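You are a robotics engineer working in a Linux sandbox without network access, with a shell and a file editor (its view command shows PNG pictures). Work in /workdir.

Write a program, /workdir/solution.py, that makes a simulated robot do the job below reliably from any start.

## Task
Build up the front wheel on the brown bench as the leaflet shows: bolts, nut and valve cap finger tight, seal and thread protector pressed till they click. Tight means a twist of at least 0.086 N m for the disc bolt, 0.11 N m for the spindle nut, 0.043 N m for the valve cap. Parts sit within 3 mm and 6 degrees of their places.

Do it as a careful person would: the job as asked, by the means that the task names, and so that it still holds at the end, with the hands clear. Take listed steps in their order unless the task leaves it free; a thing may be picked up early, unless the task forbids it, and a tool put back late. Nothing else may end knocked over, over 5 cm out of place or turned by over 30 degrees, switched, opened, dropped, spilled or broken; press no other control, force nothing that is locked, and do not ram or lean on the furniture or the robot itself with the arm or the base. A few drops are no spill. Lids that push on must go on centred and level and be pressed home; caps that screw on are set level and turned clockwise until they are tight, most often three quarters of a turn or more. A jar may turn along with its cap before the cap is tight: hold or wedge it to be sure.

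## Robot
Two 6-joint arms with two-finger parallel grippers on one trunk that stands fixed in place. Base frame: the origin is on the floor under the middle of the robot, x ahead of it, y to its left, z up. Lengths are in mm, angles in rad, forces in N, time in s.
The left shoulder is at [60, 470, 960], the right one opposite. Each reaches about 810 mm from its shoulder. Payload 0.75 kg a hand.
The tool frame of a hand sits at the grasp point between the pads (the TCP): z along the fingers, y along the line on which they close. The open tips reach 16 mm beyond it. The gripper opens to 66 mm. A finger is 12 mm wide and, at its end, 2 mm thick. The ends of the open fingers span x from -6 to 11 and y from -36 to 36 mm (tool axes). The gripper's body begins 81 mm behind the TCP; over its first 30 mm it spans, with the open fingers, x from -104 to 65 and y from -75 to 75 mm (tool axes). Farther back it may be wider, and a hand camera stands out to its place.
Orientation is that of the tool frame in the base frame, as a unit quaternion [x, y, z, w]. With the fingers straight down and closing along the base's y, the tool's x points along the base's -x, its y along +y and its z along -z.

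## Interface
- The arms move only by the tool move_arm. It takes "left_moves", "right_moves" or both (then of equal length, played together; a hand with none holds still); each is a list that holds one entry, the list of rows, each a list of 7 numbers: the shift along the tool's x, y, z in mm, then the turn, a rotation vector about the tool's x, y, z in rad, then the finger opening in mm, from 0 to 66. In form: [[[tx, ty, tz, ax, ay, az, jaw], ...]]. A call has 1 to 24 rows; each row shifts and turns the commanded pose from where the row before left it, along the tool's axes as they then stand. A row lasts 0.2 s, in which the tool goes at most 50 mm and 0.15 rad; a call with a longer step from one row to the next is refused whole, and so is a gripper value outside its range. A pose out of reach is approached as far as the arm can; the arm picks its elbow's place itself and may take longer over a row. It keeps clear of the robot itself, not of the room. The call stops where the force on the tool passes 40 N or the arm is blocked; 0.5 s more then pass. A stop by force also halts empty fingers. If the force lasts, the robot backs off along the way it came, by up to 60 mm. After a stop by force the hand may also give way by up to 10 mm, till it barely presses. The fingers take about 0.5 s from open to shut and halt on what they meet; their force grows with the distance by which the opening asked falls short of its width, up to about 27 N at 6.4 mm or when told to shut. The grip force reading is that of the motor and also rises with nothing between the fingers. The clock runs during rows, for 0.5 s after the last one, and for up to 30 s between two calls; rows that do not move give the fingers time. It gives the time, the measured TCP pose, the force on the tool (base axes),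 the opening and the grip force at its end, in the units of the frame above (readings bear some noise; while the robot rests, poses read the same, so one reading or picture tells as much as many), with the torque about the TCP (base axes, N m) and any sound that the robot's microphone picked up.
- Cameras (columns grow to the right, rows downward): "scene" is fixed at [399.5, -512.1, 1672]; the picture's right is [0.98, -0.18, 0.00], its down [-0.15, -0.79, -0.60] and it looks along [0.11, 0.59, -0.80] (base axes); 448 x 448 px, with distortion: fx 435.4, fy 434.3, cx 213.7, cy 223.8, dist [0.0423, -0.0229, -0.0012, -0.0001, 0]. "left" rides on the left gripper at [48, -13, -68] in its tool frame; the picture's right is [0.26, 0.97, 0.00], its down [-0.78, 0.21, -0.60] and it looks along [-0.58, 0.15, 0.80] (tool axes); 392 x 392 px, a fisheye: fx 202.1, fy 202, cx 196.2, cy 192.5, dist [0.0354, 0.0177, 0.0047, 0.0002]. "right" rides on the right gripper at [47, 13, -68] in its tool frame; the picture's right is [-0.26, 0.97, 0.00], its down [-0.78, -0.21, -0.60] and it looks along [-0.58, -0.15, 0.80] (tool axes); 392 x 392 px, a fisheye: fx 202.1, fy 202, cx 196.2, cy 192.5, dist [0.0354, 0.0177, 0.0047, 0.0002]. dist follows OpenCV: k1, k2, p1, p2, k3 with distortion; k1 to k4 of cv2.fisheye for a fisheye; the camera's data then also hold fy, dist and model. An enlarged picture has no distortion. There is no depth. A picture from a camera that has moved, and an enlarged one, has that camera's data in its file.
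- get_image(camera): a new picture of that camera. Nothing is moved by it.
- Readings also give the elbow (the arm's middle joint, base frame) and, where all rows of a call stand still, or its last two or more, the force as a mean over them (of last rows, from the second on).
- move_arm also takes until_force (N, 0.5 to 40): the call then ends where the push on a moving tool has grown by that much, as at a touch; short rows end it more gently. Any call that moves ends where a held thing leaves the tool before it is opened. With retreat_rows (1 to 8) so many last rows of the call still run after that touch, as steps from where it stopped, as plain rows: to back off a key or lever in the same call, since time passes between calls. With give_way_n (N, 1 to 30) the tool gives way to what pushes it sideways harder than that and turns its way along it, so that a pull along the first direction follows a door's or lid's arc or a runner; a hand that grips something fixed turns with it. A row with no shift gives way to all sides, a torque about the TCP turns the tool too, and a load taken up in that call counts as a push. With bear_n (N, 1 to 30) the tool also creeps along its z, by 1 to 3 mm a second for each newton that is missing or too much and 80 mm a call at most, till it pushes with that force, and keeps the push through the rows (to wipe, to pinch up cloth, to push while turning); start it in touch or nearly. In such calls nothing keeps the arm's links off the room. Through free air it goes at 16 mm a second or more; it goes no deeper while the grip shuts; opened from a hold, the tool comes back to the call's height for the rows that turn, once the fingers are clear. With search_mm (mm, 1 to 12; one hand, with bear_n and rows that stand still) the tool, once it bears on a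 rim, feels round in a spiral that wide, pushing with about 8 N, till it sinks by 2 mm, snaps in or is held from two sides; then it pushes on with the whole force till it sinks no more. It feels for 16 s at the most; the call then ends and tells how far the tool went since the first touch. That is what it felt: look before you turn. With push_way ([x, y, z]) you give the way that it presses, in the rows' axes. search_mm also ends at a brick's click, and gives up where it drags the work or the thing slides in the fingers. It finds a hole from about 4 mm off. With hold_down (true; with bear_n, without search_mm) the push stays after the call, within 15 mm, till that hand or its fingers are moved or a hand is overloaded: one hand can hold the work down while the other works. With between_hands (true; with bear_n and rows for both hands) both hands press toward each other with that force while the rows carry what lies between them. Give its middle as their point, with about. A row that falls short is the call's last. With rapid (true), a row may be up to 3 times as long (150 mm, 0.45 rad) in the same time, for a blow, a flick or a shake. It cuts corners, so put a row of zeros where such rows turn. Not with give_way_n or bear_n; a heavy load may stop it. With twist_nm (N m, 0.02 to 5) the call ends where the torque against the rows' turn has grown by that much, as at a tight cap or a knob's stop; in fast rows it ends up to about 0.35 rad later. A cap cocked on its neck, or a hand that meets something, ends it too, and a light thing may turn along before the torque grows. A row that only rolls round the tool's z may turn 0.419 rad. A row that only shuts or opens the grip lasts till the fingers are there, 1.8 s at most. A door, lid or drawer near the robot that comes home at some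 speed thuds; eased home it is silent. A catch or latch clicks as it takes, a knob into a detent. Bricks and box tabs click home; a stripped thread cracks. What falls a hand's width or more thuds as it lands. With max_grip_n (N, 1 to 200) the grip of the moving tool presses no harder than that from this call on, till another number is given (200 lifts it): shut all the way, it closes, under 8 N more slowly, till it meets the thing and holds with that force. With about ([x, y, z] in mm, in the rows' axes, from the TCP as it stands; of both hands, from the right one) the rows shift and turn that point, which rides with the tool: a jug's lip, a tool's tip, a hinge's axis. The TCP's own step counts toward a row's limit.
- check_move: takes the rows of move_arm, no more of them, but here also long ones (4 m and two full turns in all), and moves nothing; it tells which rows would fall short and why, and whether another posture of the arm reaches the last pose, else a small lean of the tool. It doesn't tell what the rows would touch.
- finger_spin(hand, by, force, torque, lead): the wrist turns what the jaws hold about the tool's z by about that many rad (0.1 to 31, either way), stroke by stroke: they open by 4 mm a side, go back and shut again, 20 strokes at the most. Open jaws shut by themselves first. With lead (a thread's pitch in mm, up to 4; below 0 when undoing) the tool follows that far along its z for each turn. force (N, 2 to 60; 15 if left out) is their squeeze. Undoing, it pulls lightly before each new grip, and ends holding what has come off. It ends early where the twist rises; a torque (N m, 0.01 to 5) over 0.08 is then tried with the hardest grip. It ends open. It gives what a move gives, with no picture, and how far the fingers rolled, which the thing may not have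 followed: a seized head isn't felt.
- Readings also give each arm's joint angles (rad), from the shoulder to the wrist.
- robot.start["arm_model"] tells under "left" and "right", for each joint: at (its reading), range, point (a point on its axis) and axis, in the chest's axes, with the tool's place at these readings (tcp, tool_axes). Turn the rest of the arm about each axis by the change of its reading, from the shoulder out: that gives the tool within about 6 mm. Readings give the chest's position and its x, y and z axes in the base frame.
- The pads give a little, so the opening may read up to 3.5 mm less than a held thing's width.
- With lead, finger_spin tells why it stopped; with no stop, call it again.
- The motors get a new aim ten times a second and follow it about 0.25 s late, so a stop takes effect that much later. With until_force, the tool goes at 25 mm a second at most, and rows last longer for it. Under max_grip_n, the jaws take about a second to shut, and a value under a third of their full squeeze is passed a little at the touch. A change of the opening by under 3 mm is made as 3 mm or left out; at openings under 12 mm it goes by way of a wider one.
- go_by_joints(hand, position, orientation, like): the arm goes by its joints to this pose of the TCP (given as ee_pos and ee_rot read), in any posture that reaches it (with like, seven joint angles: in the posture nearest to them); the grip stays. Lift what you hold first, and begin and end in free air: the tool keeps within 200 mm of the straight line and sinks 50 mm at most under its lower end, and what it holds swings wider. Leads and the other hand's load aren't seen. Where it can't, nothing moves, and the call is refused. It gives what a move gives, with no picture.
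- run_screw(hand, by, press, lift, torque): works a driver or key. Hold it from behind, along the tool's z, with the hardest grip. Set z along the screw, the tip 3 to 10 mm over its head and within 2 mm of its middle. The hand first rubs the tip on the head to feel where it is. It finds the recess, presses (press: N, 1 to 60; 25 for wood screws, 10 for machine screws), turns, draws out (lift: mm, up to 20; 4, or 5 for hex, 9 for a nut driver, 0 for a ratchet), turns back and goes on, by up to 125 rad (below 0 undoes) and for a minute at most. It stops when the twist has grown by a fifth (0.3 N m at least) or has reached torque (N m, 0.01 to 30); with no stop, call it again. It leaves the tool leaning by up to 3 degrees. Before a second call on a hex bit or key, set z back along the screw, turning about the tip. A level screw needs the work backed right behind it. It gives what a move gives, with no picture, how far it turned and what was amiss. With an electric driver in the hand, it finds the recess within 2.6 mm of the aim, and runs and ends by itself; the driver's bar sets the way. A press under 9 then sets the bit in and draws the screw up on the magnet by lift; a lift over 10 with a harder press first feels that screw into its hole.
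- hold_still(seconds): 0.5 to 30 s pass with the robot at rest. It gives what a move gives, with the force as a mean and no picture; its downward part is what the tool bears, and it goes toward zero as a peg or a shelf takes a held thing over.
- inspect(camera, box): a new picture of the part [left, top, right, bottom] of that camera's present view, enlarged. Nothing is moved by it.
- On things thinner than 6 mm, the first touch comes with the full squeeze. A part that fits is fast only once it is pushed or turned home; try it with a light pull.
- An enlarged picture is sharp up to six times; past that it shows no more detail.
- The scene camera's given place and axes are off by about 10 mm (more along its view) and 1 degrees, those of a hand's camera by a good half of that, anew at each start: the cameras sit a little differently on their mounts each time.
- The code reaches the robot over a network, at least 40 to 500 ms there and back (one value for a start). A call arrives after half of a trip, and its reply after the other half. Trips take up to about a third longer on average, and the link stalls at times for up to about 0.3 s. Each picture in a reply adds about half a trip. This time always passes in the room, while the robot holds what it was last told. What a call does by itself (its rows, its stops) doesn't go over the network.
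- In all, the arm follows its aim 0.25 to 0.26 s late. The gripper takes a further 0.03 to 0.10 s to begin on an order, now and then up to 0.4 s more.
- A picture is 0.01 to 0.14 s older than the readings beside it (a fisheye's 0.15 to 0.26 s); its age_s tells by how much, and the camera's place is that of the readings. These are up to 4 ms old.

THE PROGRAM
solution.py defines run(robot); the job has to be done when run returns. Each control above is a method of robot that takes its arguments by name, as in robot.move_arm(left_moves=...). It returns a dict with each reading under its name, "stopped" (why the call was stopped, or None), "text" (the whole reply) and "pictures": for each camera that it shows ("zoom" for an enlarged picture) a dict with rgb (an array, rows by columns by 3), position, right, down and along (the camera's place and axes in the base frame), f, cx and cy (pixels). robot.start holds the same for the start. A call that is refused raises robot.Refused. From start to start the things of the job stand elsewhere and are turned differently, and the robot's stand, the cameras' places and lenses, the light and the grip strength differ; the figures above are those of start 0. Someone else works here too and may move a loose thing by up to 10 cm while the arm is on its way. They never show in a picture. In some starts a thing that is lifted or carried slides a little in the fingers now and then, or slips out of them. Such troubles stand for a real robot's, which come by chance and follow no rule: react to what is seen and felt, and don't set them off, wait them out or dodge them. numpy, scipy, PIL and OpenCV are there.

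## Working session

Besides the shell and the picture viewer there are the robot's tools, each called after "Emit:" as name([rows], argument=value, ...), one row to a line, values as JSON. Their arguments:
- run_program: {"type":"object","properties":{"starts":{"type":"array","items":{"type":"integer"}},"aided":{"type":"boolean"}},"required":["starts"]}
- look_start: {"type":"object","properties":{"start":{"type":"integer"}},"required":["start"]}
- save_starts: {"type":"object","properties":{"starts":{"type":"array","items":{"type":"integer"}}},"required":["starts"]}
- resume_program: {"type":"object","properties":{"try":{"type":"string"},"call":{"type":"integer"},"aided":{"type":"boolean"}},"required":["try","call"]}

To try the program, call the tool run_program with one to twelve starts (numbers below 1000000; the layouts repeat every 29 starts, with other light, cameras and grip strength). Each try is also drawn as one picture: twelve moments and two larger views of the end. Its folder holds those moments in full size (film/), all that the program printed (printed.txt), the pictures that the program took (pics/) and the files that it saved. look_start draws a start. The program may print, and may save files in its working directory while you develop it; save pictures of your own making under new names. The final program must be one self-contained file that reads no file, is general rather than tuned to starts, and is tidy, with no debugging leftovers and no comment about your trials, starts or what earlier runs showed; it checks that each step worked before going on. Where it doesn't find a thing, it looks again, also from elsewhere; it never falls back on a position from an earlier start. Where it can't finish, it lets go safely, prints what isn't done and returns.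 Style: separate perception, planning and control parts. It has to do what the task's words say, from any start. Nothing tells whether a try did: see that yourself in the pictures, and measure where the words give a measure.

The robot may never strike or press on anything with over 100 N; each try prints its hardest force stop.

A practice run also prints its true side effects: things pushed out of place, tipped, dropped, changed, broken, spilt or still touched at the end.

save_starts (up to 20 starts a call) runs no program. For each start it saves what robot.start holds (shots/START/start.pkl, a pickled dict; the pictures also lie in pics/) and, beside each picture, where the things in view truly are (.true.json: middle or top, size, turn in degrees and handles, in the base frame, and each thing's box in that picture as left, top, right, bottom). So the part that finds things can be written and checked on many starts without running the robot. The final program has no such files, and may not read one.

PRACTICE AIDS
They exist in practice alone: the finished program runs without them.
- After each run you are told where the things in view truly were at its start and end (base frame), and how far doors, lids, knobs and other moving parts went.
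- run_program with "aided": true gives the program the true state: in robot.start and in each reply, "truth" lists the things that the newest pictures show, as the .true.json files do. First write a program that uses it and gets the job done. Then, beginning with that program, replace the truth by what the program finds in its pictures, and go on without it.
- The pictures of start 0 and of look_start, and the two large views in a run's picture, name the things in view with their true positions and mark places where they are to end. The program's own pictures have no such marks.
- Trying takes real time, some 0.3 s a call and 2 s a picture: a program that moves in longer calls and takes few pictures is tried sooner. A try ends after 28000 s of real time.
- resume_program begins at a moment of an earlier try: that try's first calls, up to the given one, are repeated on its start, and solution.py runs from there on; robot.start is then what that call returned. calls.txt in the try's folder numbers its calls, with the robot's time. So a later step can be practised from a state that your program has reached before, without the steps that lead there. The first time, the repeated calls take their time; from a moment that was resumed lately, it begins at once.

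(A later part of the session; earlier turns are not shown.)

```bash
cd /workdir && cat src/c_vision.py src/e_sight.py
```

```text
# =====================================================================================
# Perception: pictures, and fitting the known shapes to their edges
# =====================================================================================

class Picture:
    """A picture with its lens. `camera` is the best known pose, `reported` the robot's own."""

    def __init__(self, data):
        self.data, self.rgb = data, data["rgb"]
        u, _, v = np.linalg.svd(np.c_[data["right"], data["down"], data["along"]])
        self.reported = self.camera = pose(u @ v, data["position"])
        self.size, self.centre = self.rgb.shape[1], np.array([data["cx"], data["cy"]]) - 0.5
        self.tone = cv2.GaussianBlur(16 * np.sqrt(self.rgb.astype(np.float32) + 5), (0, 0), 0.8)
        self.free = np.zeros(self.rgb.shape[:2], np.float32)
        self.free[2:-2, 2:-2] = 1
        self.screens = []

    def lens(self, points):
        """Pixels of points that are given in the camera's own axes."""
        d = self.data
        xy = points[..., :2] / np.maximum(points[..., 2:], 1e-3)
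        if d.get("model") == "fisheye":
            angle = np.arctan2(length(points[..., :2]), points[..., 2])[..., None]
            xy = unit(points[..., :2]) * angle * np.polyval([*d["dist"][::-1], 1], angle ** 2)
        elif "dist" in d:
            k1, k2, _, _, k3 = d["dist"]
            xy = xy * np.polyval([k3, k2, k1, 1], np.minimum(length(xy) ** 2, 1))[..., None]
        return xy * [d["f"], d.get("fy", d["f"])] + self.centre

    def pixels(self, points):
        return self.lens(apply(inverse(self.camera), points))

    def at_height(self, pixel, z):
        """Where the ray through a pixel of an enlarged picture meets the level z."""
        ray = self.camera[:3, :3] @ [*(pixel - self.centre), self.data["f"]]
        return self.camera[:3, 3] + ray * (z - self.camera[2, 3]) / ray[2]

    def scale_at(self, point):
        """Pixels to the mm."""
        return self.data["f"] / max(apply(inverse(self.camera), point)[2], 1.0)

    def hide(self, points, margin=2):
        """Leaves out what the hull of these points covers."""
        hull = cv2.convexHull(np.clip(self.pixels(points), -9000, 9000).astype(np.int32))
        cv2.fillConvexPoly(self.free, hull, 0)
        cv2.polylines(self.free, [hull], True, 0, 2 * margin + 1)

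    def unscreened(self, points):
        """Which points, in the camera's axes, lie behind none of the screens (convex bodies)."""
        shown = np.ones(len(points), bool)
        for faces in self.screens:
            rates = points @ faces[:, :3].T + 1e-9
            crossings = -faces[:, 3] / rates
            shown &= (np.where(rates < 0, crossings, 0).max(1)
                      > np.where(rates > 0, crossings, 1).min(1).clip(max=0.98))
        return shown

    @staticmethod
    def sample(layer, pixels):
        flat = np.clip(pixels, -9, 9000).astype(np.float32).reshape(-1, pixels.shape[-2], 2)
        out = [cv2.remap(layer, flat[i:i + 30000], None, cv2.INTER_LINEAR,
                         borderMode=cv2.BORDER_REPLICATE) for i in range(0, len(flat), 30000)]
        return np.concatenate(out).reshape(pixels.shape[:-1] + layer.shape[2:])

    def contrast(self, pixels, normals, gap=1.0):
        """Size of the step in colour across each of these edge points."""
        step = (self.sample(self.tone, pixels + gap * normals)
                - self.sample(self.tone, pixels - gap * normals))
        return colour_step(step) * self.sample(self.free, pixels)

    def colour(self, points):
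        """Median colour at those of the points that are in view, or None."""
        pixels = self.pixels(points)
        seen = self.sample(self.free, pixels) > 0.5
        if seen.mean() < 0.25:
            return None
        return np.median(self.sample(self.rgb, pixels)[seen], axis=0)


def colour_step(step):
    """Size of a difference in tone, with a change of hue counting more than one of shade."""
    grey = step.mean(-1)
    return np.sqrt(grey ** 2 + 3 * ((step - grey[..., None]) ** 2).mean(-1))


@dataclass
class Shape:
    """The edges by which a thing is known, in its own frame, and what may hide them."""
    edges: np.ndarray = field(default_factory=lambda: np.zeros((0, 6)))
    walls: tuple = ()
    solids: tuple = ()

    def __add__(self, other):
        return Shape(np.vstack([self.edges, other.edges]), self.walls + other.walls,
                     self.solids + other.solids)

    def narrowed(self, factor):
        """The same shape squashed along y."""
        return Shape(self.edges * np.tile([1, factor, 1], 2), (),
                     tuple((x, y, factor * r, low, high) for x, y, r, low, high in self.solids))

    def seen_from(self, eye):
        """Points and directions of the edges and outlines that show from there."""
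        edges = [self.edges]
        for x, y, radius, low, high in self.walls:
            toward = eye[:2] - [x, y]
            spread = np.arccos(min(radius / length(toward), 1))
            for side in (-spread, spread):
                foot = radius * level(heading(toward) + side) + [x, y, 0]
                edges.append(line(foot + low * UP, foot + high * UP).edges)
        edges = np.vstack(edges)
        points, sight = edges[:, :3], eye - edges[:, :3]
        shown = np.ones(len(edges), bool)
        for x, y, radius, low, high in self.solids:
            ends = np.sort((np.array([low + 0.2, high - 0.2]) - points[:, 2:])
                           / (sight[:, 2:] + 1e-9)).clip(0, 1)
            to_axis = [x, y] - points[:, :2]
            t = ((to_axis * sight[:, :2]).sum(1) / (length(sight[:, :2]) ** 2 + 1e-9))
            gap = length(to_axis - t.clip(ends[:, 0], ends[:, 1])[:, None] * sight[:, :2])
            shown &= (gap > radius - 0.15) | (ends[:, 0] == ends[:, 1])
        return edges[shown, :3], edges[shown, 3:]


def line(a, b, spacing=1.5):
    a, b = np.array(a, float), np.array(b, float)
    count = max(2, int(length(b - a) / spacing))
    t = (np.arange(count)[:, None] + 1) / (count + 1)
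    return Shape(np.hstack([a + t * (b - a), np.tile(unit(b - a), (count, 1))]))


def ring(radius, z, at=(0, 0), count=None):
    angles = np.linspace(0, 2 * np.pi, count or int(16 + 2 * radius), endpoint=False)
    return Shape(np.hstack([radius * level(angles) + [at[0], at[1], z], level(angles + np.pi / 2)]))


def arc(radius, start, end, count=6):
    angles = np.linspace(start, end, count)
    return Shape(np.hstack([radius * level(angles), level(angles + np.pi / 2)]))


def polygon(corners, spacing=1.5):
    return sum((line(a, b, spacing) for a, b in zip(corners, np.roll(corners, -1, 0))), Shape())


def hexagon(across, z):
    """Its flats face along y."""
    return polygon(across / np.sqrt(3) * level(np.arange(6) * 60 * DEG) + z * UP, 1.2)


def solid(radius, low, high, at=(0, 0)):
    return Shape(solids=((at[0], at[1], radius, low, high),))


def wall(radius, low, high, at=(0, 0)):
    return Shape(walls=((at[0], at[1], radius, low, high),)) + solid(radius, low, high, at)


@dataclass
class Fit:
    """A shape matched in a picture: its pose, the same from the camera, and how sure it is."""
    pose: np.ndarray
    from_camera: np.ndarray
    information: np.ndarray
    support: float
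    in_view: float

    def good(self, support=0.6, in_view=0.4):
        return self.support >= support and self.in_view >= in_view


def outline(picture, shape, from_camera):
    """The shape's points that face the camera, their pixels and the edges' normals there."""
    points, along = shape.seen_from(inverse(from_camera)[:3, 3])
    shown = picture.unscreened(apply(from_camera, points))
    points, along = points[shown], along[shown]
    pixels = picture.lens(apply(from_camera, points))
    tangents = unit(picture.lens(apply(from_camera, points + 0.05 * along)) - pixels)
    return points, pixels, tangents[:, ::-1] * [1, -1]


def nearest_edges(picture, pixels, normals, reach):
    """For each point the distance to the likeliest edge along its normal, and a weight."""
    half = np.ceil(2.5 * reach) + 3
    offsets = np.arange(-half, half + 0.1, 0.5)
    probes = pixels[:, None] + offsets[:, None] * normals[:, None]
    tones = picture.sample(picture.tone, probes)
    slope = colour_step(tones[:, 4:] - tones[:, :-4])
    before, here, after, offsets = slope[:, :-2], slope[:, 1:-1], slope[:, 2:], offsets[3:-3]
    peaks = (here > before) & (here >= after) & (here > 3.5)
    peaks &= picture.sample(picture.free, probes)[:, 3:-3] > 0.99
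    score = peaks * np.minimum(here, 40) * np.exp(-0.5 * (offsets / reach) ** 2)
    best = np.arange(len(pixels)), score.argmax(1)
    bend = np.minimum(before[best] - 2 * here[best] + after[best], -1e-6)
    found = score[best] > 0
    distance = offsets[best[1]] + 0.25 * (before[best] - after[best]) / bend
    return np.where(found, distance, 0), found * np.minimum(here[best] / 15, 1)


def fit_shape(picture, shape, guess, slack, reaches=(3, 2, 2, 1.5, 1, 1)):
    """Moves the shape from a guess onto the picture's edges; slack is the guess's spread."""
    start = from_camera = inverse(picture.camera) @ guess
    prior = np.diag(1 / np.square(slack))
    for reach in reaches:
        points, pixels, normals = outline(picture, shape, from_camera)
        free = picture.sample(picture.free, pixels) > 0.5 if len(points) else np.zeros(1, bool)
        if free.sum() < 8:
            return Fit(guess, start, np.zeros((6, 6)), 0.0, 0.0)
        points, pixels, normals = points[free], pixels[free], normals[free]
        distance, weight = nearest_edges(picture, pixels, normals, reach)
        pull = np.stack([((picture.lens(apply(from_camera, points + 0.01 * axis)) - pixels)
                          * normals).sum(1) / 0.01 for axis in np.eye(3)], 1)
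        slopes = np.hstack([pull, np.cross(points, pull)])
        step, drift = np.zeros(6), twist_between(start, from_camera)
        for _ in range(4):
            trust = weight / (1 + ((distance - slopes @ step) / (0.5 * reach)) ** 2) / reach ** 2
            information = slopes.T @ (slopes * trust[:, None])
            step = np.linalg.solve(information + prior,
                                   slopes.T @ (trust * distance) - prior @ drift)
        from_camera = nudged(from_camera, step)
    found = picture.camera @ from_camera
    limit = max(0.9, 0.3 * picture.scale_at(found[:3, 3]))
    on_edge = (weight > 0.3) & (np.abs(distance - slopes @ step) < limit)
    return Fit(found, from_camera, information, on_edge.mean(), free.mean())


def edge_score(picture, shape, guess, gap=1.5):
    """How well the shape in this pose lies on edges, from 0 to 1."""
    _, pixels, normals = outline(picture, shape, inverse(picture.camera) @ guess)
    contrast = picture.contrast(pixels, normals, gap)
    return (contrast / (contrast + 10)).mean()


def sweep_shape(picture, shape, guesses, reach, gap=1.5, keep=1):
    """Slides each guess level by up to reach mm; gives the poses that lie best on edges."""
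    found = []
    for guess in guesses:
        points, pixels, normals = outline(picture, shape, inverse(picture.camera) @ guess)
        if not len(points):
            continue
        thin = slice(None, None, max(1, len(points) // 70))
        middle = apply(guess, [0, 0, np.median(points[:, 2])])
        half = min(reach * picture.scale_at(middle), picture.size / 2)
        steps = np.arange(-np.ceil(half / gap), np.ceil(half / gap) + 1) * gap
        shifts = np.stack(np.meshgrid(steps, steps), -1).reshape(-1, 2)
        shifts = shifts[length(shifts) <= half + gap]
        contrast = picture.contrast(pixels[thin] + shifts[:, None], normals[thin], gap)
        score = (contrast / (contrast + 15)).mean(1)
        for _ in range(keep):
            best = score.argmax()
            place = picture.at_height(picture.pixels(middle) + shifts[best], middle[2])
            found.append((score[best], shifted(guess, place - middle)))
            score[length(shifts - shifts[best]) < 4 * gap] = 0
    return [guess for _, guess in sorted(found, key=lambda item: -item[0])]


def search_shape(picture, shape, guesses, reach, slack, tries=4, gap=2.0):
    """The best fit of a shape within reach mm of any of the guesses."""
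    starts = sweep_shape(picture, shape, guesses, reach, gap, keep=2)[:tries] or guesses[:1]
    fits = [fit_shape(picture, shape, start, slack) for start in starts]
    return max(fits, key=lambda fit: fit.support * min(fit.in_view, 0.6))


def spot_rings(picture, middle, reach, radii, grain=0.5, count=6):
    """Places on the level of middle round which edges run at these radii, with their scores."""
    def square(half):
        steps = np.arange(-int(half / grain), int(half / grain) + 1) * grain
        return steps + 1j * steps[:, None]

    grid, spokes = square(reach + max(radii)), square(max(radii) + 3 * grain)
    places = middle + np.stack([grid.real, grid.imag, 0 * grid.real], -1)
    pixels = picture.pixels(places)
    along_y, along_x = np.gradient(picture.sample(picture.tone, pixels), axis=(0, 1))
    edges = ((along_x + 1j * along_y) ** 2).mean(-1)
    edges *= picture.sample(picture.free, pixels) / (np.abs(edges) + 9)
    band = sum(np.exp(-0.5 * ((np.abs(spokes) - r) / grain) ** 2) / r for r in radii)
    kernel = band / band.sum() * np.exp(2j * np.angle(spokes))
    score = cv2.filter2D(edges.real, -1, kernel.real) + cv2.filter2D(edges.imag, -1, kernel.imag)
    peaks = (score == cv2.dilate(score, np.ones((15, 15)))) & (np.abs(grid) < reach)
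    order = np.argsort(-score[peaks])[:count]
    return list(zip(places[peaks][order], score[peaks][order]))


# =====================================================================================
# Perception: looking at things with a hand's camera
# =====================================================================================

FINGER_HULL = np.array([[9, -1, 17], [-3, -1, 17], [9, 3, 17], [30, 0, -40], [-35, 0, -70],
                        [30, 37, -40], [-35, 42, -75], [30, 0, -60], [-20, 0, -85]], float)
FINGER_FACES = np.array([[0, 0, 1, -16.3], [0, -1, -0.095, 1.85], [0, 1, 0.41, -8.4],
                         [-1, 0, 0.35, -7.6], [1, 0, 0.3, -12.8]])
STANDING = [6, 6, 2.5, 0.02, 0.02, 0.1]     # how far a standing part may be from where it's sought
BENCH_TINT = np.array([0.23, 0.2])          # logs of its red to green and green to blue
SEATED = [1, 1, 1, 0.01, 0.01, 0.1]
IN_HAND = np.array([1, 0.6, 1, 0.015, 0.04, 0.08])


def has_tint(picture, top, signs):
    """Whether the top of a part that would be at this place has the right colour."""
    own, bench = (picture.colour(top + radius * level(np.arange(24) * 15 * DEG))
                  for radius in (signs.patch, 27))
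    if own is None or bench is None:
        return False
    tint = BENCH_TINT - np.diff(np.log((own + 8) / (bench + 8)))
    if signs.hue is None:
        return length(tint) < 0.22
    return length(tint) > 0.35 and abs(wrap(heading(tint) - signs.hue)) < 22 * DEG


def likeliest_parts(found, discs):
    """Of all that might be parts, the best ones: no more than the kit has, and one to a place."""
    parts = []
    for _, part in sorted(found, key=lambda item: -item[0]):
        if (sum(other.kind is part.kind for other in parts) < KIT[part.kind].count
                and all(length((part.place - other.place)[:2]) > 26 for other in parts)
                and all(length(part.place[:2] - disc[:2, 3]) > 110 for disc in discs)):
            parts.append(part)
    return parts


def fit_held(picture, shape, tool, hold):
    """The fit of a part between the pads, where it may have slid or swivelled."""
    best = fit_shape(picture, shape, tool @ hold, IN_HAND / 4, (5, 3, 2, 2, 1.5, 1, 1))
    if best.support < 0.8:
        across = unit(np.cross(PAD - LENS, [0, 1, 0]))
        slid = [tool @ shifted(turned(hold, rot_y(a * DEG), PAD), s * across + d * unit(PAD - LENS))
                for a, s, d in product(range(-20, 21, 5), np.arange(-8, 8, 0.5), (-6, -3, 0, 3, 6))]
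        slid.sort(key=lambda guess: -edge_score(picture, shape, guess))
        other = max((fit_shape(picture, shape, guess, IN_HAND) for guess in [best.pose] + slid[:6]),
                    key=lambda fit: fit.support)
        if other.support > max(best.support + 0.12, 0.6):
            return other
    return best


class Eye:
    """The camera on one hand."""

    def __init__(self, robot, arm):
        self.robot, self.arm, self.side = robot, arm, arm.side
        self.calibration = arm.calibration
        self.lens = Picture(robot.get_image(camera=self.side)["pictures"][self.side])

    def aimed(self, picture):
        """The picture with its camera's pose by the latest calibration."""
        joints = self.calibration.joints_at(self.side, picture)
        picture.camera = (self.calibration.true_tool(self.side, joints)
                          @ self.calibration.mounts[self.side])
        return picture

    def look(self, point, radius, beyond_fingers=True):
        """An enlarged picture of what lies round this point."""
        self.arm.come_to_rest()
        mount, size = self.calibration.mounts[self.side], self.lens.size
        self.lens.camera = self.arm.tool @ mount
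        half = self.lens.data["f"] * np.arctan(radius / length(point - self.lens.camera[:3, 3]))
        half = np.clip(half, size / 12, size / 2 - 1)
        middle = np.clip(self.lens.pixels(point), half, size - half)
        box = [round(v) for v in (*(middle - half), *(middle + half))]
        reply = self.robot.inspect(camera=self.side, box=box)
        picture = self.aimed(Picture(reply["pictures"]["zoom"]))
        for side in (-1, 1) * beyond_fingers:
            hull = (FINGER_HULL + [0, self.arm.width / 2, 0]) * [1, side, 1]
            picture.hide(apply(picture.camera @ inverse(mount), hull))
        if beyond_fingers and len(self.arm.load) and not self.arm.weight:
            picture.hide(apply(picture.camera @ inverse(mount), self.arm.load), 6)
        self.picture = picture
        return picture

    def look_between_fingers(self, point, radius):
        picture = self.look(point, radius, beyond_fingers=False)
        for side in (-1, 1):
            finger = pose(np.diag([1, side, 1]), [0, -self.arm.width / 2, 0])
            picture.screens.append(FINGER_FACES @ finger @ self.calibration.mounts[self.side])
        return picture

    def look_at_fingers(self):
        """A picture that is cut out alike every time."""
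        self.arm.come_to_rest()
        return self.look(self.arm.tool[:3, 3], 80, beyond_fingers=False)

    def check_fingers(self, pictures, support):
        """Learns how the camera sits on its mount from the open fingers, dark in all pictures."""
        picture = Picture({**pictures[0].data, "rgb": np.max([p.rgb for p in pictures], 0)})
        picture.camera = self.calibration.mounts[self.side]
        guesses = [pose(at=depth * unit(TIP - picture.camera[:3, 3])) for depth in range(-34, 35, 2)]
        fit = search_shape(picture, fingers_shape(self.arm.OPEN), guesses, 18,
                           [8, 8, 8, 0.012, 0.012, 0.012], tries=8)
        if fit.good(support):
            self.calibration.mounts[self.side] = inverse(fit.from_camera)
        return fit.good(support)

    def find_hub(self, middle, reach):
        """The fit of the bare hub somewhere round this place, or None."""
        picture = self.look(middle, reach + 50)
        spots = [spot for scale in (0.94, 1, 1.06) for spot in
                 spot_rings(picture, middle, reach, scale * np.array([50, 28.5, 19]), 1.2, 2)]
        for place, _ in sorted(spots, key=lambda spot: -spot[1])[:4]:
            guesses = [pose(rot_z(turn * DEG), place + depth * unit(place - picture.camera[:3, 3]))
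                       for turn, depth in product(range(-42, 45, 6), (-24, -12, 0, 12, 24))]
            fit = self.check_hub(HUB_SHAPE, guesses, 5)
            if fit is not None:
                return fit
        return None

    def check_hub(self, shape, guesses, reach):
        """The fit of the hub within reach of the guesses, or None."""
        picture = self.look(guesses[0][:3, 3] + 10 * UP, 58 + reach)
        sight = unit(guesses[0][:3, 3] - picture.camera[:3, 3])
        guesses = [shifted(turned(guess, from_rotvec(roll * reach / 700 * sight), guess[:3, 3]),
                           depth * reach / 3 * sight)
                   for guess, depth, roll in product(guesses, (0, -1, 1), (0, -1, 1))]
        fit = search_shape(picture, shape, guesses, reach, [10, 10, 10, 0.05, 0.05, 0.05], tries=8)
        return fit if fit.good(0.7, 0.5) else None

    def find_parts(self, picture, cell, kinds, known=()):
        """What may be parts of these kinds in a picture of a patch of the bench, with merits."""
        found = []
        for kind in kinds:
            signs = KIT[kind]
            tops = cell + (signs.rest + kind.height) * UP
            for top, score in spot_rings(picture, tops, 72, signs.rings, 0.6, signs.count + 2):
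                if (score > 0.25 and has_tint(picture, top, signs)
                        and all(length(top - part.top) > 20 for part in known)):
                    part = Part(kind, pose(at=top - kind.height * UP))
                    fit = self.fit_standing(part, 4)
                    if fit.good(0.5, 0.7):
                        part.pose = pose(rot_z(heading(fit.pose[:3, 0])), part.place)
                        found.append((score + fit.support + kind.width / 100, part))
        return found

    def find_disc(self, picture, cell):
        """The pose of the disc if it lies on its rest in this patch of the bench, or None."""
        middle = np.array([cell[0], cell[1], DISC_REST])
        for place, score in spot_rings(picture, middle, 72, (28.65, 54.9), 1.2, 1):
            if score > 0.25:
                return self.check_disc([pose(rot_z(a * DEG), place) for a in range(-45, 45, 3)], 6)
        return None

    def fit_standing(self, part, reach):
        kind = part.kind
        picture = self.look(part.middle, 0.6 * max(kind.width, kind.height) + reach + 8)
        turns = np.arange(-3, 3) * 10 * DEG if kind.flats else [0]
        return search_shape(picture, kind.shape, [part.pose @ pose(rot_z(a)) for a in turns], reach,
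                            STANDING)

    def check_standing(self, part, reach):
        """Looks for a part near its last place; a sighting refines that and the calibration."""
        kind, fit, picture = part.kind, self.fit_standing(part, reach), self.picture
        top = picture.at_height(picture.pixels(apply(fit.pose, kind.height * UP)), part.top[2])
        if not fit.good(0.5) or reach > 10 and not has_tint(picture, top, KIT[kind]):
            return False
        if part.landmark is None or length(top - part.top) > 4:
            upright = pose(rot_z(heading(fit.pose[:3, 0])), top - kind.height * UP)
            part.landmark = self.calibration.new_landmark(upright, [9, 9, 0.4, 0.01, 0.01, 0.1])
        self.calibration.add(self.side, picture, part.landmark, fit, size_doubt=0.02)
        part.pose = self.calibration.landmarks[part.landmark]
        return True

    def check_held(self, kind, hold):
        """The pose in the tool's frame of a part that was last known to have this one, or None."""
        tool = self.arm.tool
        picture = self.look_between_fingers(apply(tool @ hold, kind.height / 2 * UP),
                                            0.6 * max(kind.width, kind.height) + 12)
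        shape = kind.shape + kind.underside
        if kind.squeeze:
            shape = shape.narrowed(min(1, (self.arm.width + 1.6) / kind.width))
        fit = fit_held(picture, shape, tool, hold)
        return inverse(tool) @ fit.pose if fit.good(0.5, 0.3) else None

    def check_height(self, part, low, high):
        """Finds how high on its axis a part sits, and how its flats are turned."""
        kind, heights = part.kind, np.arange(low, high, 0.5)
        picture = self.look_between_fingers(part.middle + (heights.mean() - part.place[2]) * UP,
                                            0.6 * max(kind.width, kind.height + high - low) + 8)
        turns = np.arange(-6, 6) * 5 * DEG if kind.flats else [0]
        guesses = [pose(rot_z(a), [*part.place[:2], z]) for a, z in product(turns, heights)]
        fit = search_shape(picture, kind.shape, guesses, 0.5, SEATED, tries=8)
        say("height", kind.name, fit.pose[:3, 3] - part.place * [1, 1, 0], heading(fit.pose[:3, 0]) / DEG, fit.support, fit.in_view)
        if fit.good(0.45):
            top, eye = apply(fit.pose, kind.height * UP), picture.camera[:3, 3]
            slope = (eye - top)[2] / length((eye - top)[:2])
            z = eye[2] - slope * length((eye - part.place)[:2]) - kind.height
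            part.pose = pose(rot_z(heading(fit.pose[:3, 0])), [*part.place[:2], z])
        return fit.good(0.45)

    def check_disc(self, guesses, reach):
        """The pose of the disc's upper face near one of the guesses, or None."""
        picture = self.look(guesses[0][:3, 3], 100)
        fit = search_shape(picture, DISC_SHAPE, guesses, reach, [5, 5, 5, 0.1, 0.1, 0.1], tries=8)
        return fit.pose if fit.good(0.6, 0.25) else None
```

```bash
cd /workdir && cat src/g_arm.py src/h_handling.py
```

```text
# =====================================================================================
# Control: one soft arm
# =====================================================================================

class Trouble(Exception):
    """A step didn't work."""


class Lost(Trouble):
    """A part isn't where it was thought to be."""

    def __init__(self, part, where):
        super().__init__(f"the {part.kind.name} isn't {where}")
        self.part = part


class Arm:
    """Moves one hand to true poses, allowing for its joints' friction, sag and give."""
    PLAY = np.array([2.6, 6.5, 5, 2.5, 3, 3]) * 1e-3        # rad by which friction holds joints back
    DRAG = np.array([1, 1, 0, 5]) * 1e-3                    # more of it, to the N m of the arm's weight
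    STICK = np.array([0.6, 1, 1, 0.7, 1, 0.7])              # how much of that outlasts a row
    SAG = np.array([2.35, 1.9, 8, 3]) * 1e-3                # rad to the N m of the arm's weight
    GIVE = np.array([14.5, 4.1, 3.2, 19, 11, 90]) * 1e-3    # rad to the N m of a load
    RUN_UP = np.array([-3, 12, -10, -3, -5, -3]) * 1e-3     # the last motion before a precise stop
    OPEN = 66.0

    def __init__(self, robot, side, calibration, planner):
        self.robot, self.side, self.calibration, self.planner = robot, side, calibration, planner
        self.linkage = planner.linkage
        self.jaw, self.load, self.weight, self.sounds = self.OPEN, (), 0.0, []
        self.lag = np.zeros(6)
        self.read(robot.start)
        self.rest()

    def read(self, reply):
        def reading(name):
            return np.array(reply[f"{self.side}_{name}"], float)

        axes = Rotation.from_quat(reading("ee_rot")).as_matrix()
        self.joints = self.linkage.joints(pose(axes, reading("ee_pos")))
        self.posture, self.force = reading("joint angles"), reading("wrist_force")
        self.width, self.torque = float(reading("gripper_width")), reading("wrist_torque")
        self.still = False
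        if reply.get("heard"):
            self.sounds.append(str(reply["heard"]))
        return reply

    @property
    def tool(self):
        return self.calibration.true_tool(self.side, self.joints)

    def at(self, point=TOE):
        return apply(self.tool, point)

    def send(self, aims, jaws=None, **options):
        """Plays commanded poses as rows; tells why that was stopped, or None."""
        rows, before = [], self.aim
        for aim, jaw in zip(aims, jaws or [self.jaw] * len(aims)):
            hop = twist_between(before, aim)
            count = int(max(length(hop[:3]) / 45, length(hop[3:]) / 0.145)) + 1
            for step in poses_between(before, aim, count):
                rows.append((step, [float(v) for v in (*twist_between(before, step), jaw)]))
                before = step
        for first in range(0, len(rows), 24):
            batch = rows[first:first + 24]
            self.aim, self.jaw = batch[-1][0], batch[-1][1][6]
            moves = {f"{self.side}_moves": [[row for _, row in batch]]}
            reply = self.read(self.robot.move_arm(**moves, **options))
            if reply["stopped"] or "out of reach" in reply["text"]:
                self.rest()
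                return reply["stopped"] or "out of reach"
        return None

    def command(self, aim):
        """Sets the commanded pose outright, which suits only one that is very near."""
        try:
            self.aim, before = aim, self.aim
            self.read(self.robot.go_by_joints(
                hand=self.side, position=aim[:3, 3].tolist(), like=self.posture.tolist(),
                orientation=Rotation.from_matrix(aim[:3, :3]).as_quat().tolist()))
        except self.robot.Refused:
            self.aim = before
            return False
        return True

    def rest(self):
        """Takes the present pose as the commanded one, which a stop leaves unknown."""
        self.goal, self.way, self.push = self.tool, np.zeros(6), np.zeros(3)
        self.aim = self.linkage.tool(self.joints)
        self.command(self.aim_for(self.joints))

    def give(self, q, push, point):
        """How far the joints yield when this point of the hand pushes with that force."""
        levers = self.linkage.jacobian(q, apply(self.linkage.tool(q), point))[:3] / 1000
        return self.GIVE * (push @ levers)

    def aim_for(self, q, point=TOE):
        """The command under which the joints come to these readings, the way they now move."""
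        torques = self.calibration.weight_torques(self.side, q)
        play = self.PLAY + np.r_[0, self.DRAG * np.abs(torques), 0]
        lag = self.lag * (1 + self.way * np.sign(self.RUN_UP)) / 2
        give = self.give(q, self.push, point)
        if self.weight:
            give += self.give(q, self.weight * UP, np.mean(self.load, 0))
        return self.linkage.tool(q + lag + play * self.way + give - np.r_[0, self.SAG * torques, 0])

    def follow(self, tools, push=(0, 0, 0), point=TOE, **options):
        """Goes through the poses, a row for each, while the push changes by 5 N a row."""
        start, change = self.push, np.array(push, float) - self.push
        rise = max(1, int(np.ceil(length(change) / 5)))
        aims, before = [], self.calibration.joints_for(self.side, self.goal)
        tools = list(tools) + [tools[-1]] * (rise - len(tools))
        path = [self.calibration.joints_for(self.side, tool) for tool in tools]
        if np.any(path < np.minimum(JOINT_LOW, before) - 0.12) or np.any(path > JOINT_HIGH + 0.1):
            raise Trouble(f"the {self.side} arm can't take a pose that the step needs")
        for row, q in enumerate(path):
            self.way, before = np.clip(self.STICK * self.way + (q - before) / 0.004, -1, 1), q
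            self.push = start + change * min(1, (row + 1) / rise)
            aims.append(self.aim_for(q, point))
        self.goal = tools[-1]
        return self.send(aims, **options)

    def move(self, tool, step=12.0, **options):
        """Goes straight, by so many mm a row."""
        hop = twist_between(self.goal, tool)
        count = int(max(length(hop[:3]) / step, length(hop[3:]) / 0.08)) + 1
        return self.follow(poses_between(self.goal, tool, count), **options)

    def shift(self, by, **options):
        return self.move(shifted(self.goal, by), **options)

    def rise(self, height):
        """Goes straight up till the toes are truly this high."""
        for _ in range(4):
            if self.at()[2] < height:
                self.move(self.planner.lifted(self.goal, height + 4 - self.at()[2]), step=8)

    def travel(self, tool, step=35.0):
        """Goes there round what is in the way."""
        stopped = self.follow(self.planner.route(self.goal, tool, max(self.jaw, self.width),
                                                 self.load, step))
        if stopped:
            raise Trouble(f"the {self.side} arm was stopped on its way: {stopped}")

    def approach(self, tool):
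        """Comes to a near pose with each joint on the same side of its friction every time."""
        q = self.calibration.joints_for(self.side, tool)
        self.way = -np.sign(self.RUN_UP)
        stopped = self.send([self.aim_for(q - self.RUN_UP)])
        if stopped:
            return stopped
        self.goal, self.way = tool, np.sign(self.RUN_UP)
        return None if self.command(self.aim_for(q)) else self.send([self.aim_for(q)])

    def settle(self, tool, point=TOE, side=0.7, height=1.2):
        """Corrects the command, in free air, till the point is about that near to its place."""
        far = length(twist_between(self.goal, tool) * [1, 1, 1, 100, 100, 100]) > 3
        if (far or self.push.any()) and self.move(tool, step=8):
            return False
        for slack in (1, 1, 1.1, 1.25, 1.4, 1.6, 1.8, 2, 2.5, 3):
            if self.approach(tool):
                return False
            miss = self.at(point) - apply(tool, point)
            if max(length(miss[:2]) / side, abs(miss[2]) / height,
                   length(twist_between(self.tool, tool)[3:]) / DEG) < slack:
                return True
            self.learn(0.9 if length(miss) > 1.5 else 0.5)
        return False

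    def learn(self, gain):
        miss = self.calibration.joints_for(self.side, self.goal) - self.joints
        self.lag = np.clip(self.lag + gain * miss, -0.025, 0.025)

    def drag(self, tool, point, limit, near=0.4):
        """Pulls a held thing level with a growing force till the point is at its place."""
        push = np.zeros(3)
        for _ in range(12):
            stopped = self.move(tool, step=3, push=push, point=point)
            miss = (apply(tool, point) - self.at(point))[:2]
            if stopped or length(miss) < near:
                break
            levers = self.linkage.jacobian(self.joints, self.at(point))[:2]
            push[:2] += 700 * np.linalg.solve(levers * self.GIVE @ levers.T, miss)
            push *= min(1, limit / length(push))

    def relax(self):
        """Stops pushing on what the hand touches."""
        self.move(self.tool)

    def grip(self, opening, **options):
        self.send([self.aim], [float(np.clip(opening, 0, self.OPEN))], **options)
        return self.width

    def wait(self, seconds=0.5):
        self.read(self.robot.hold_still(seconds=seconds))
        self.still = True

    def come_to_rest(self):
        if not self.still:
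            self.wait(0.6)


# =====================================================================================
# Control: taking, carrying and setting down the small parts
# =====================================================================================

class Hand:
    """An arm with its camera and what it holds."""

    def __init__(self, arm, eye):
        self.arm, self.eye, self.planner, self.room = arm, eye, arm.planner, arm.planner.room
        self.part, self.hold = None, None

    @property
    def foot(self):
        """The middle of the held part's underside, in the tool's frame."""
        return self.hold[:3, 3]

    @property
    def lean(self):
        """The lean at which the held part is upright."""
        return lean_of(inverse(self.hold))

    def park(self, lean=10 * DEG):
        """Stands out of the other arm's way."""
        tool = hand_pose(self.planner.linkage.shoulder + [260 + 200 * np.sin(lean), 0, 40], 0, lean)
        if not np.allclose(tool, self.arm.goal):
            self.arm.travel(tool)

    def find_fingers(self):
        pictures = []
        for lean in np.array([10, 30, 50, 20, 40, 0]) * DEG:
            self.park(lean)
            pictures.append(self.eye.look_at_fingers())
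            if len(pictures) > 2 and self.eye.check_fingers(pictures, 1 - 0.06 * len(pictures)):
                return
        raise Trouble(f"the {self.arm.side} camera can't make out the fingers")

    def grasp_for(self, part, leans=None):
        """The best plain grip with one of these leans; without them, the best of any sort."""
        kind, ignore = part.kind, (part, part.stand)
        grasp = self.planner.grasp(kind, part.place, LEANS if leans is None else leans,
                                   heading(part.pose[:3, 0]), ignore)
        if grasp.tool is None and leans is None:
            return self.planner.cramped_grasp(kind, part.place, ignore)
        return grasp

    def hover(self, part, leans):
        """Stands some way over the grip on a part; gives the poses that lead from there to here."""
        grasp = self.grasp_for(part, leans)
        if grasp.tool is None:
            raise Trouble(f"no free way to the {part.kind.name}")
        way = self.planner.way_out(grasp, 16, (part, part.stand))
        self.arm.jaw = grasp.opening
        self.arm.travel(way[-1])
        return way

    def see(self, part, reach):
        if not self.eye.check_standing(part, reach):
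            raise Lost(part, "where it was")
        self.room.note(part)

    def glance(self, place):
        """Notes any parts that have come to stand round this place."""
        middle = np.array([place[0], place[1], BENCH])
        known = [thing for thing in self.room.posts if isinstance(thing, Part)]
        found = self.eye.find_parts(self.eye.look(middle + 10 * UP, 80), middle, KIT, known)
        for merit, part in found:
            if merit > 1.1:
                say("glance", part.kind.name, part.place, merit)
                self.room.note(part)

    def glance_ahead(self, place):
        """Looks, past the held part, at the place where it is to stand."""
        tool = hand_pose(place, self.planner.bearing_of(place), self.lean, np.array([55, 0, 135]))
        self.arm.travel(self.planner.lifted(tool, max(0, SPIGOT - apply(tool, TOE)[2])))
        self.glance(place)

    def take(self, part, leans=None):
        arm, kind = self.arm, part.kind
        clear, part.landmark = int((kind.height - kind.toe + 9) / 5), None
        self.hover(part, leans)
        self.see(part, 22)
        self.glance(part.place)
        way, planned = self.hover(part, leans), part.place
        arm.follow(way[clear::2][::-1])
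        self.see(part, 5)
        way = [shifted(tool, part.place - planned) for tool in way]
        arm.settle(way[clear], PAD, side=1.5, height=2)
        arm.follow(way[clear - 1::-1])
        arm.settle(way[0], PAD, side=0.9, height=0.9)
        self.part, self.hold = part, hold_of(arm.tool, part)
        arm.grip(kind.squeeze)
        arm.load = apply(self.hold, post_points((0, 0), kind.width / 2, 0, kind.height, 2))
        del self.room.posts[part]
        arm.follow(way[1:6] + way[6::2])
        self.check_grip()

    def holds(self):
        """A hard part shows in the opening; a soft one has to be seen."""
        kind = self.part.kind
        if kind.squeeze:
            return self.eye.check_held(kind, self.hold) is not None
        return kind.width - 5 < self.arm.width < kind.width + 3

    def check_grip(self):
        if not self.holds():
            raise Lost(self.part, "in the fingers")

    def see_hold(self):
        self.check_grip()
        seen = self.eye.check_held(self.part.kind, self.hold)
        say("hold", self.part.kind.name, self.arm.width, None if seen is None else twist_between(self.hold, seen) / [1, 1, 1, DEG, DEG, DEG])
        if seen is not None:
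            self.hold = seen

    def tool_for(self, place, yaw):
        """The tool's pose in which the held part stands upright at this place."""
        return pose(rot_z(yaw), place) @ inverse(self.hold)

    def put(self, place, turn, stand=None):
        """Sets the held part down on the bench or in a stand."""
        arm, part = self.arm, self.part
        tool = self.planner.grasp(part.kind, place, [self.lean], turn, [stand]).tool
        if tool is None:
            raise Trouble(f"no way to set the {part.kind.name} down")
        yaw, depth = yaw_of(tool), stand.top[2] - place[2] if stand else 0
        arm.travel(shifted(tool, (depth + 20) * UP))
        self.see_hold()
        tool = self.tool_for(place, yaw)
        arm.settle(shifted(tool, (depth + 5) * UP), self.foot, side=1.0)
        arm.move(shifted(tool, -UP), step=3)
        if arm.at(self.foot)[2] > place[2] + 1.2:
            arm.shift(-4 * UP, step=2)
        say("put", part.kind.name, arm.at(self.foot) - place)
        if arm.at(self.foot)[2] > place[2] + 3:
            raise Trouble(f"something is in the way of the {part.kind.name}")
        part.pose, part.landmark, part.stand = pose(rot_z(yaw), place), None, stand
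        self.room.note(part)
        self.let_go(part.top[2])

    def let_go(self, top):
        """Opens the fingers and lifts them over this height."""
        self.arm.grip(self.part.kind.width + 9)
        self.part, self.arm.load = None, ()
        self.arm.rise(top + 10)

    def withdraw(self):
        """Lifts the hand away from whatever it was at."""
        arm = self.arm
        arm.weight = 0.0
        arm.relax()
        if self.part is None:
            arm.load = ()
            arm.grip(arm.width + 9)
        arm.rise(SPINDLE_TOP + 20 + (self.part.kind.toe if self.part else 0))
        if self.part is None:
            arm.grip(arm.OPEN)
```

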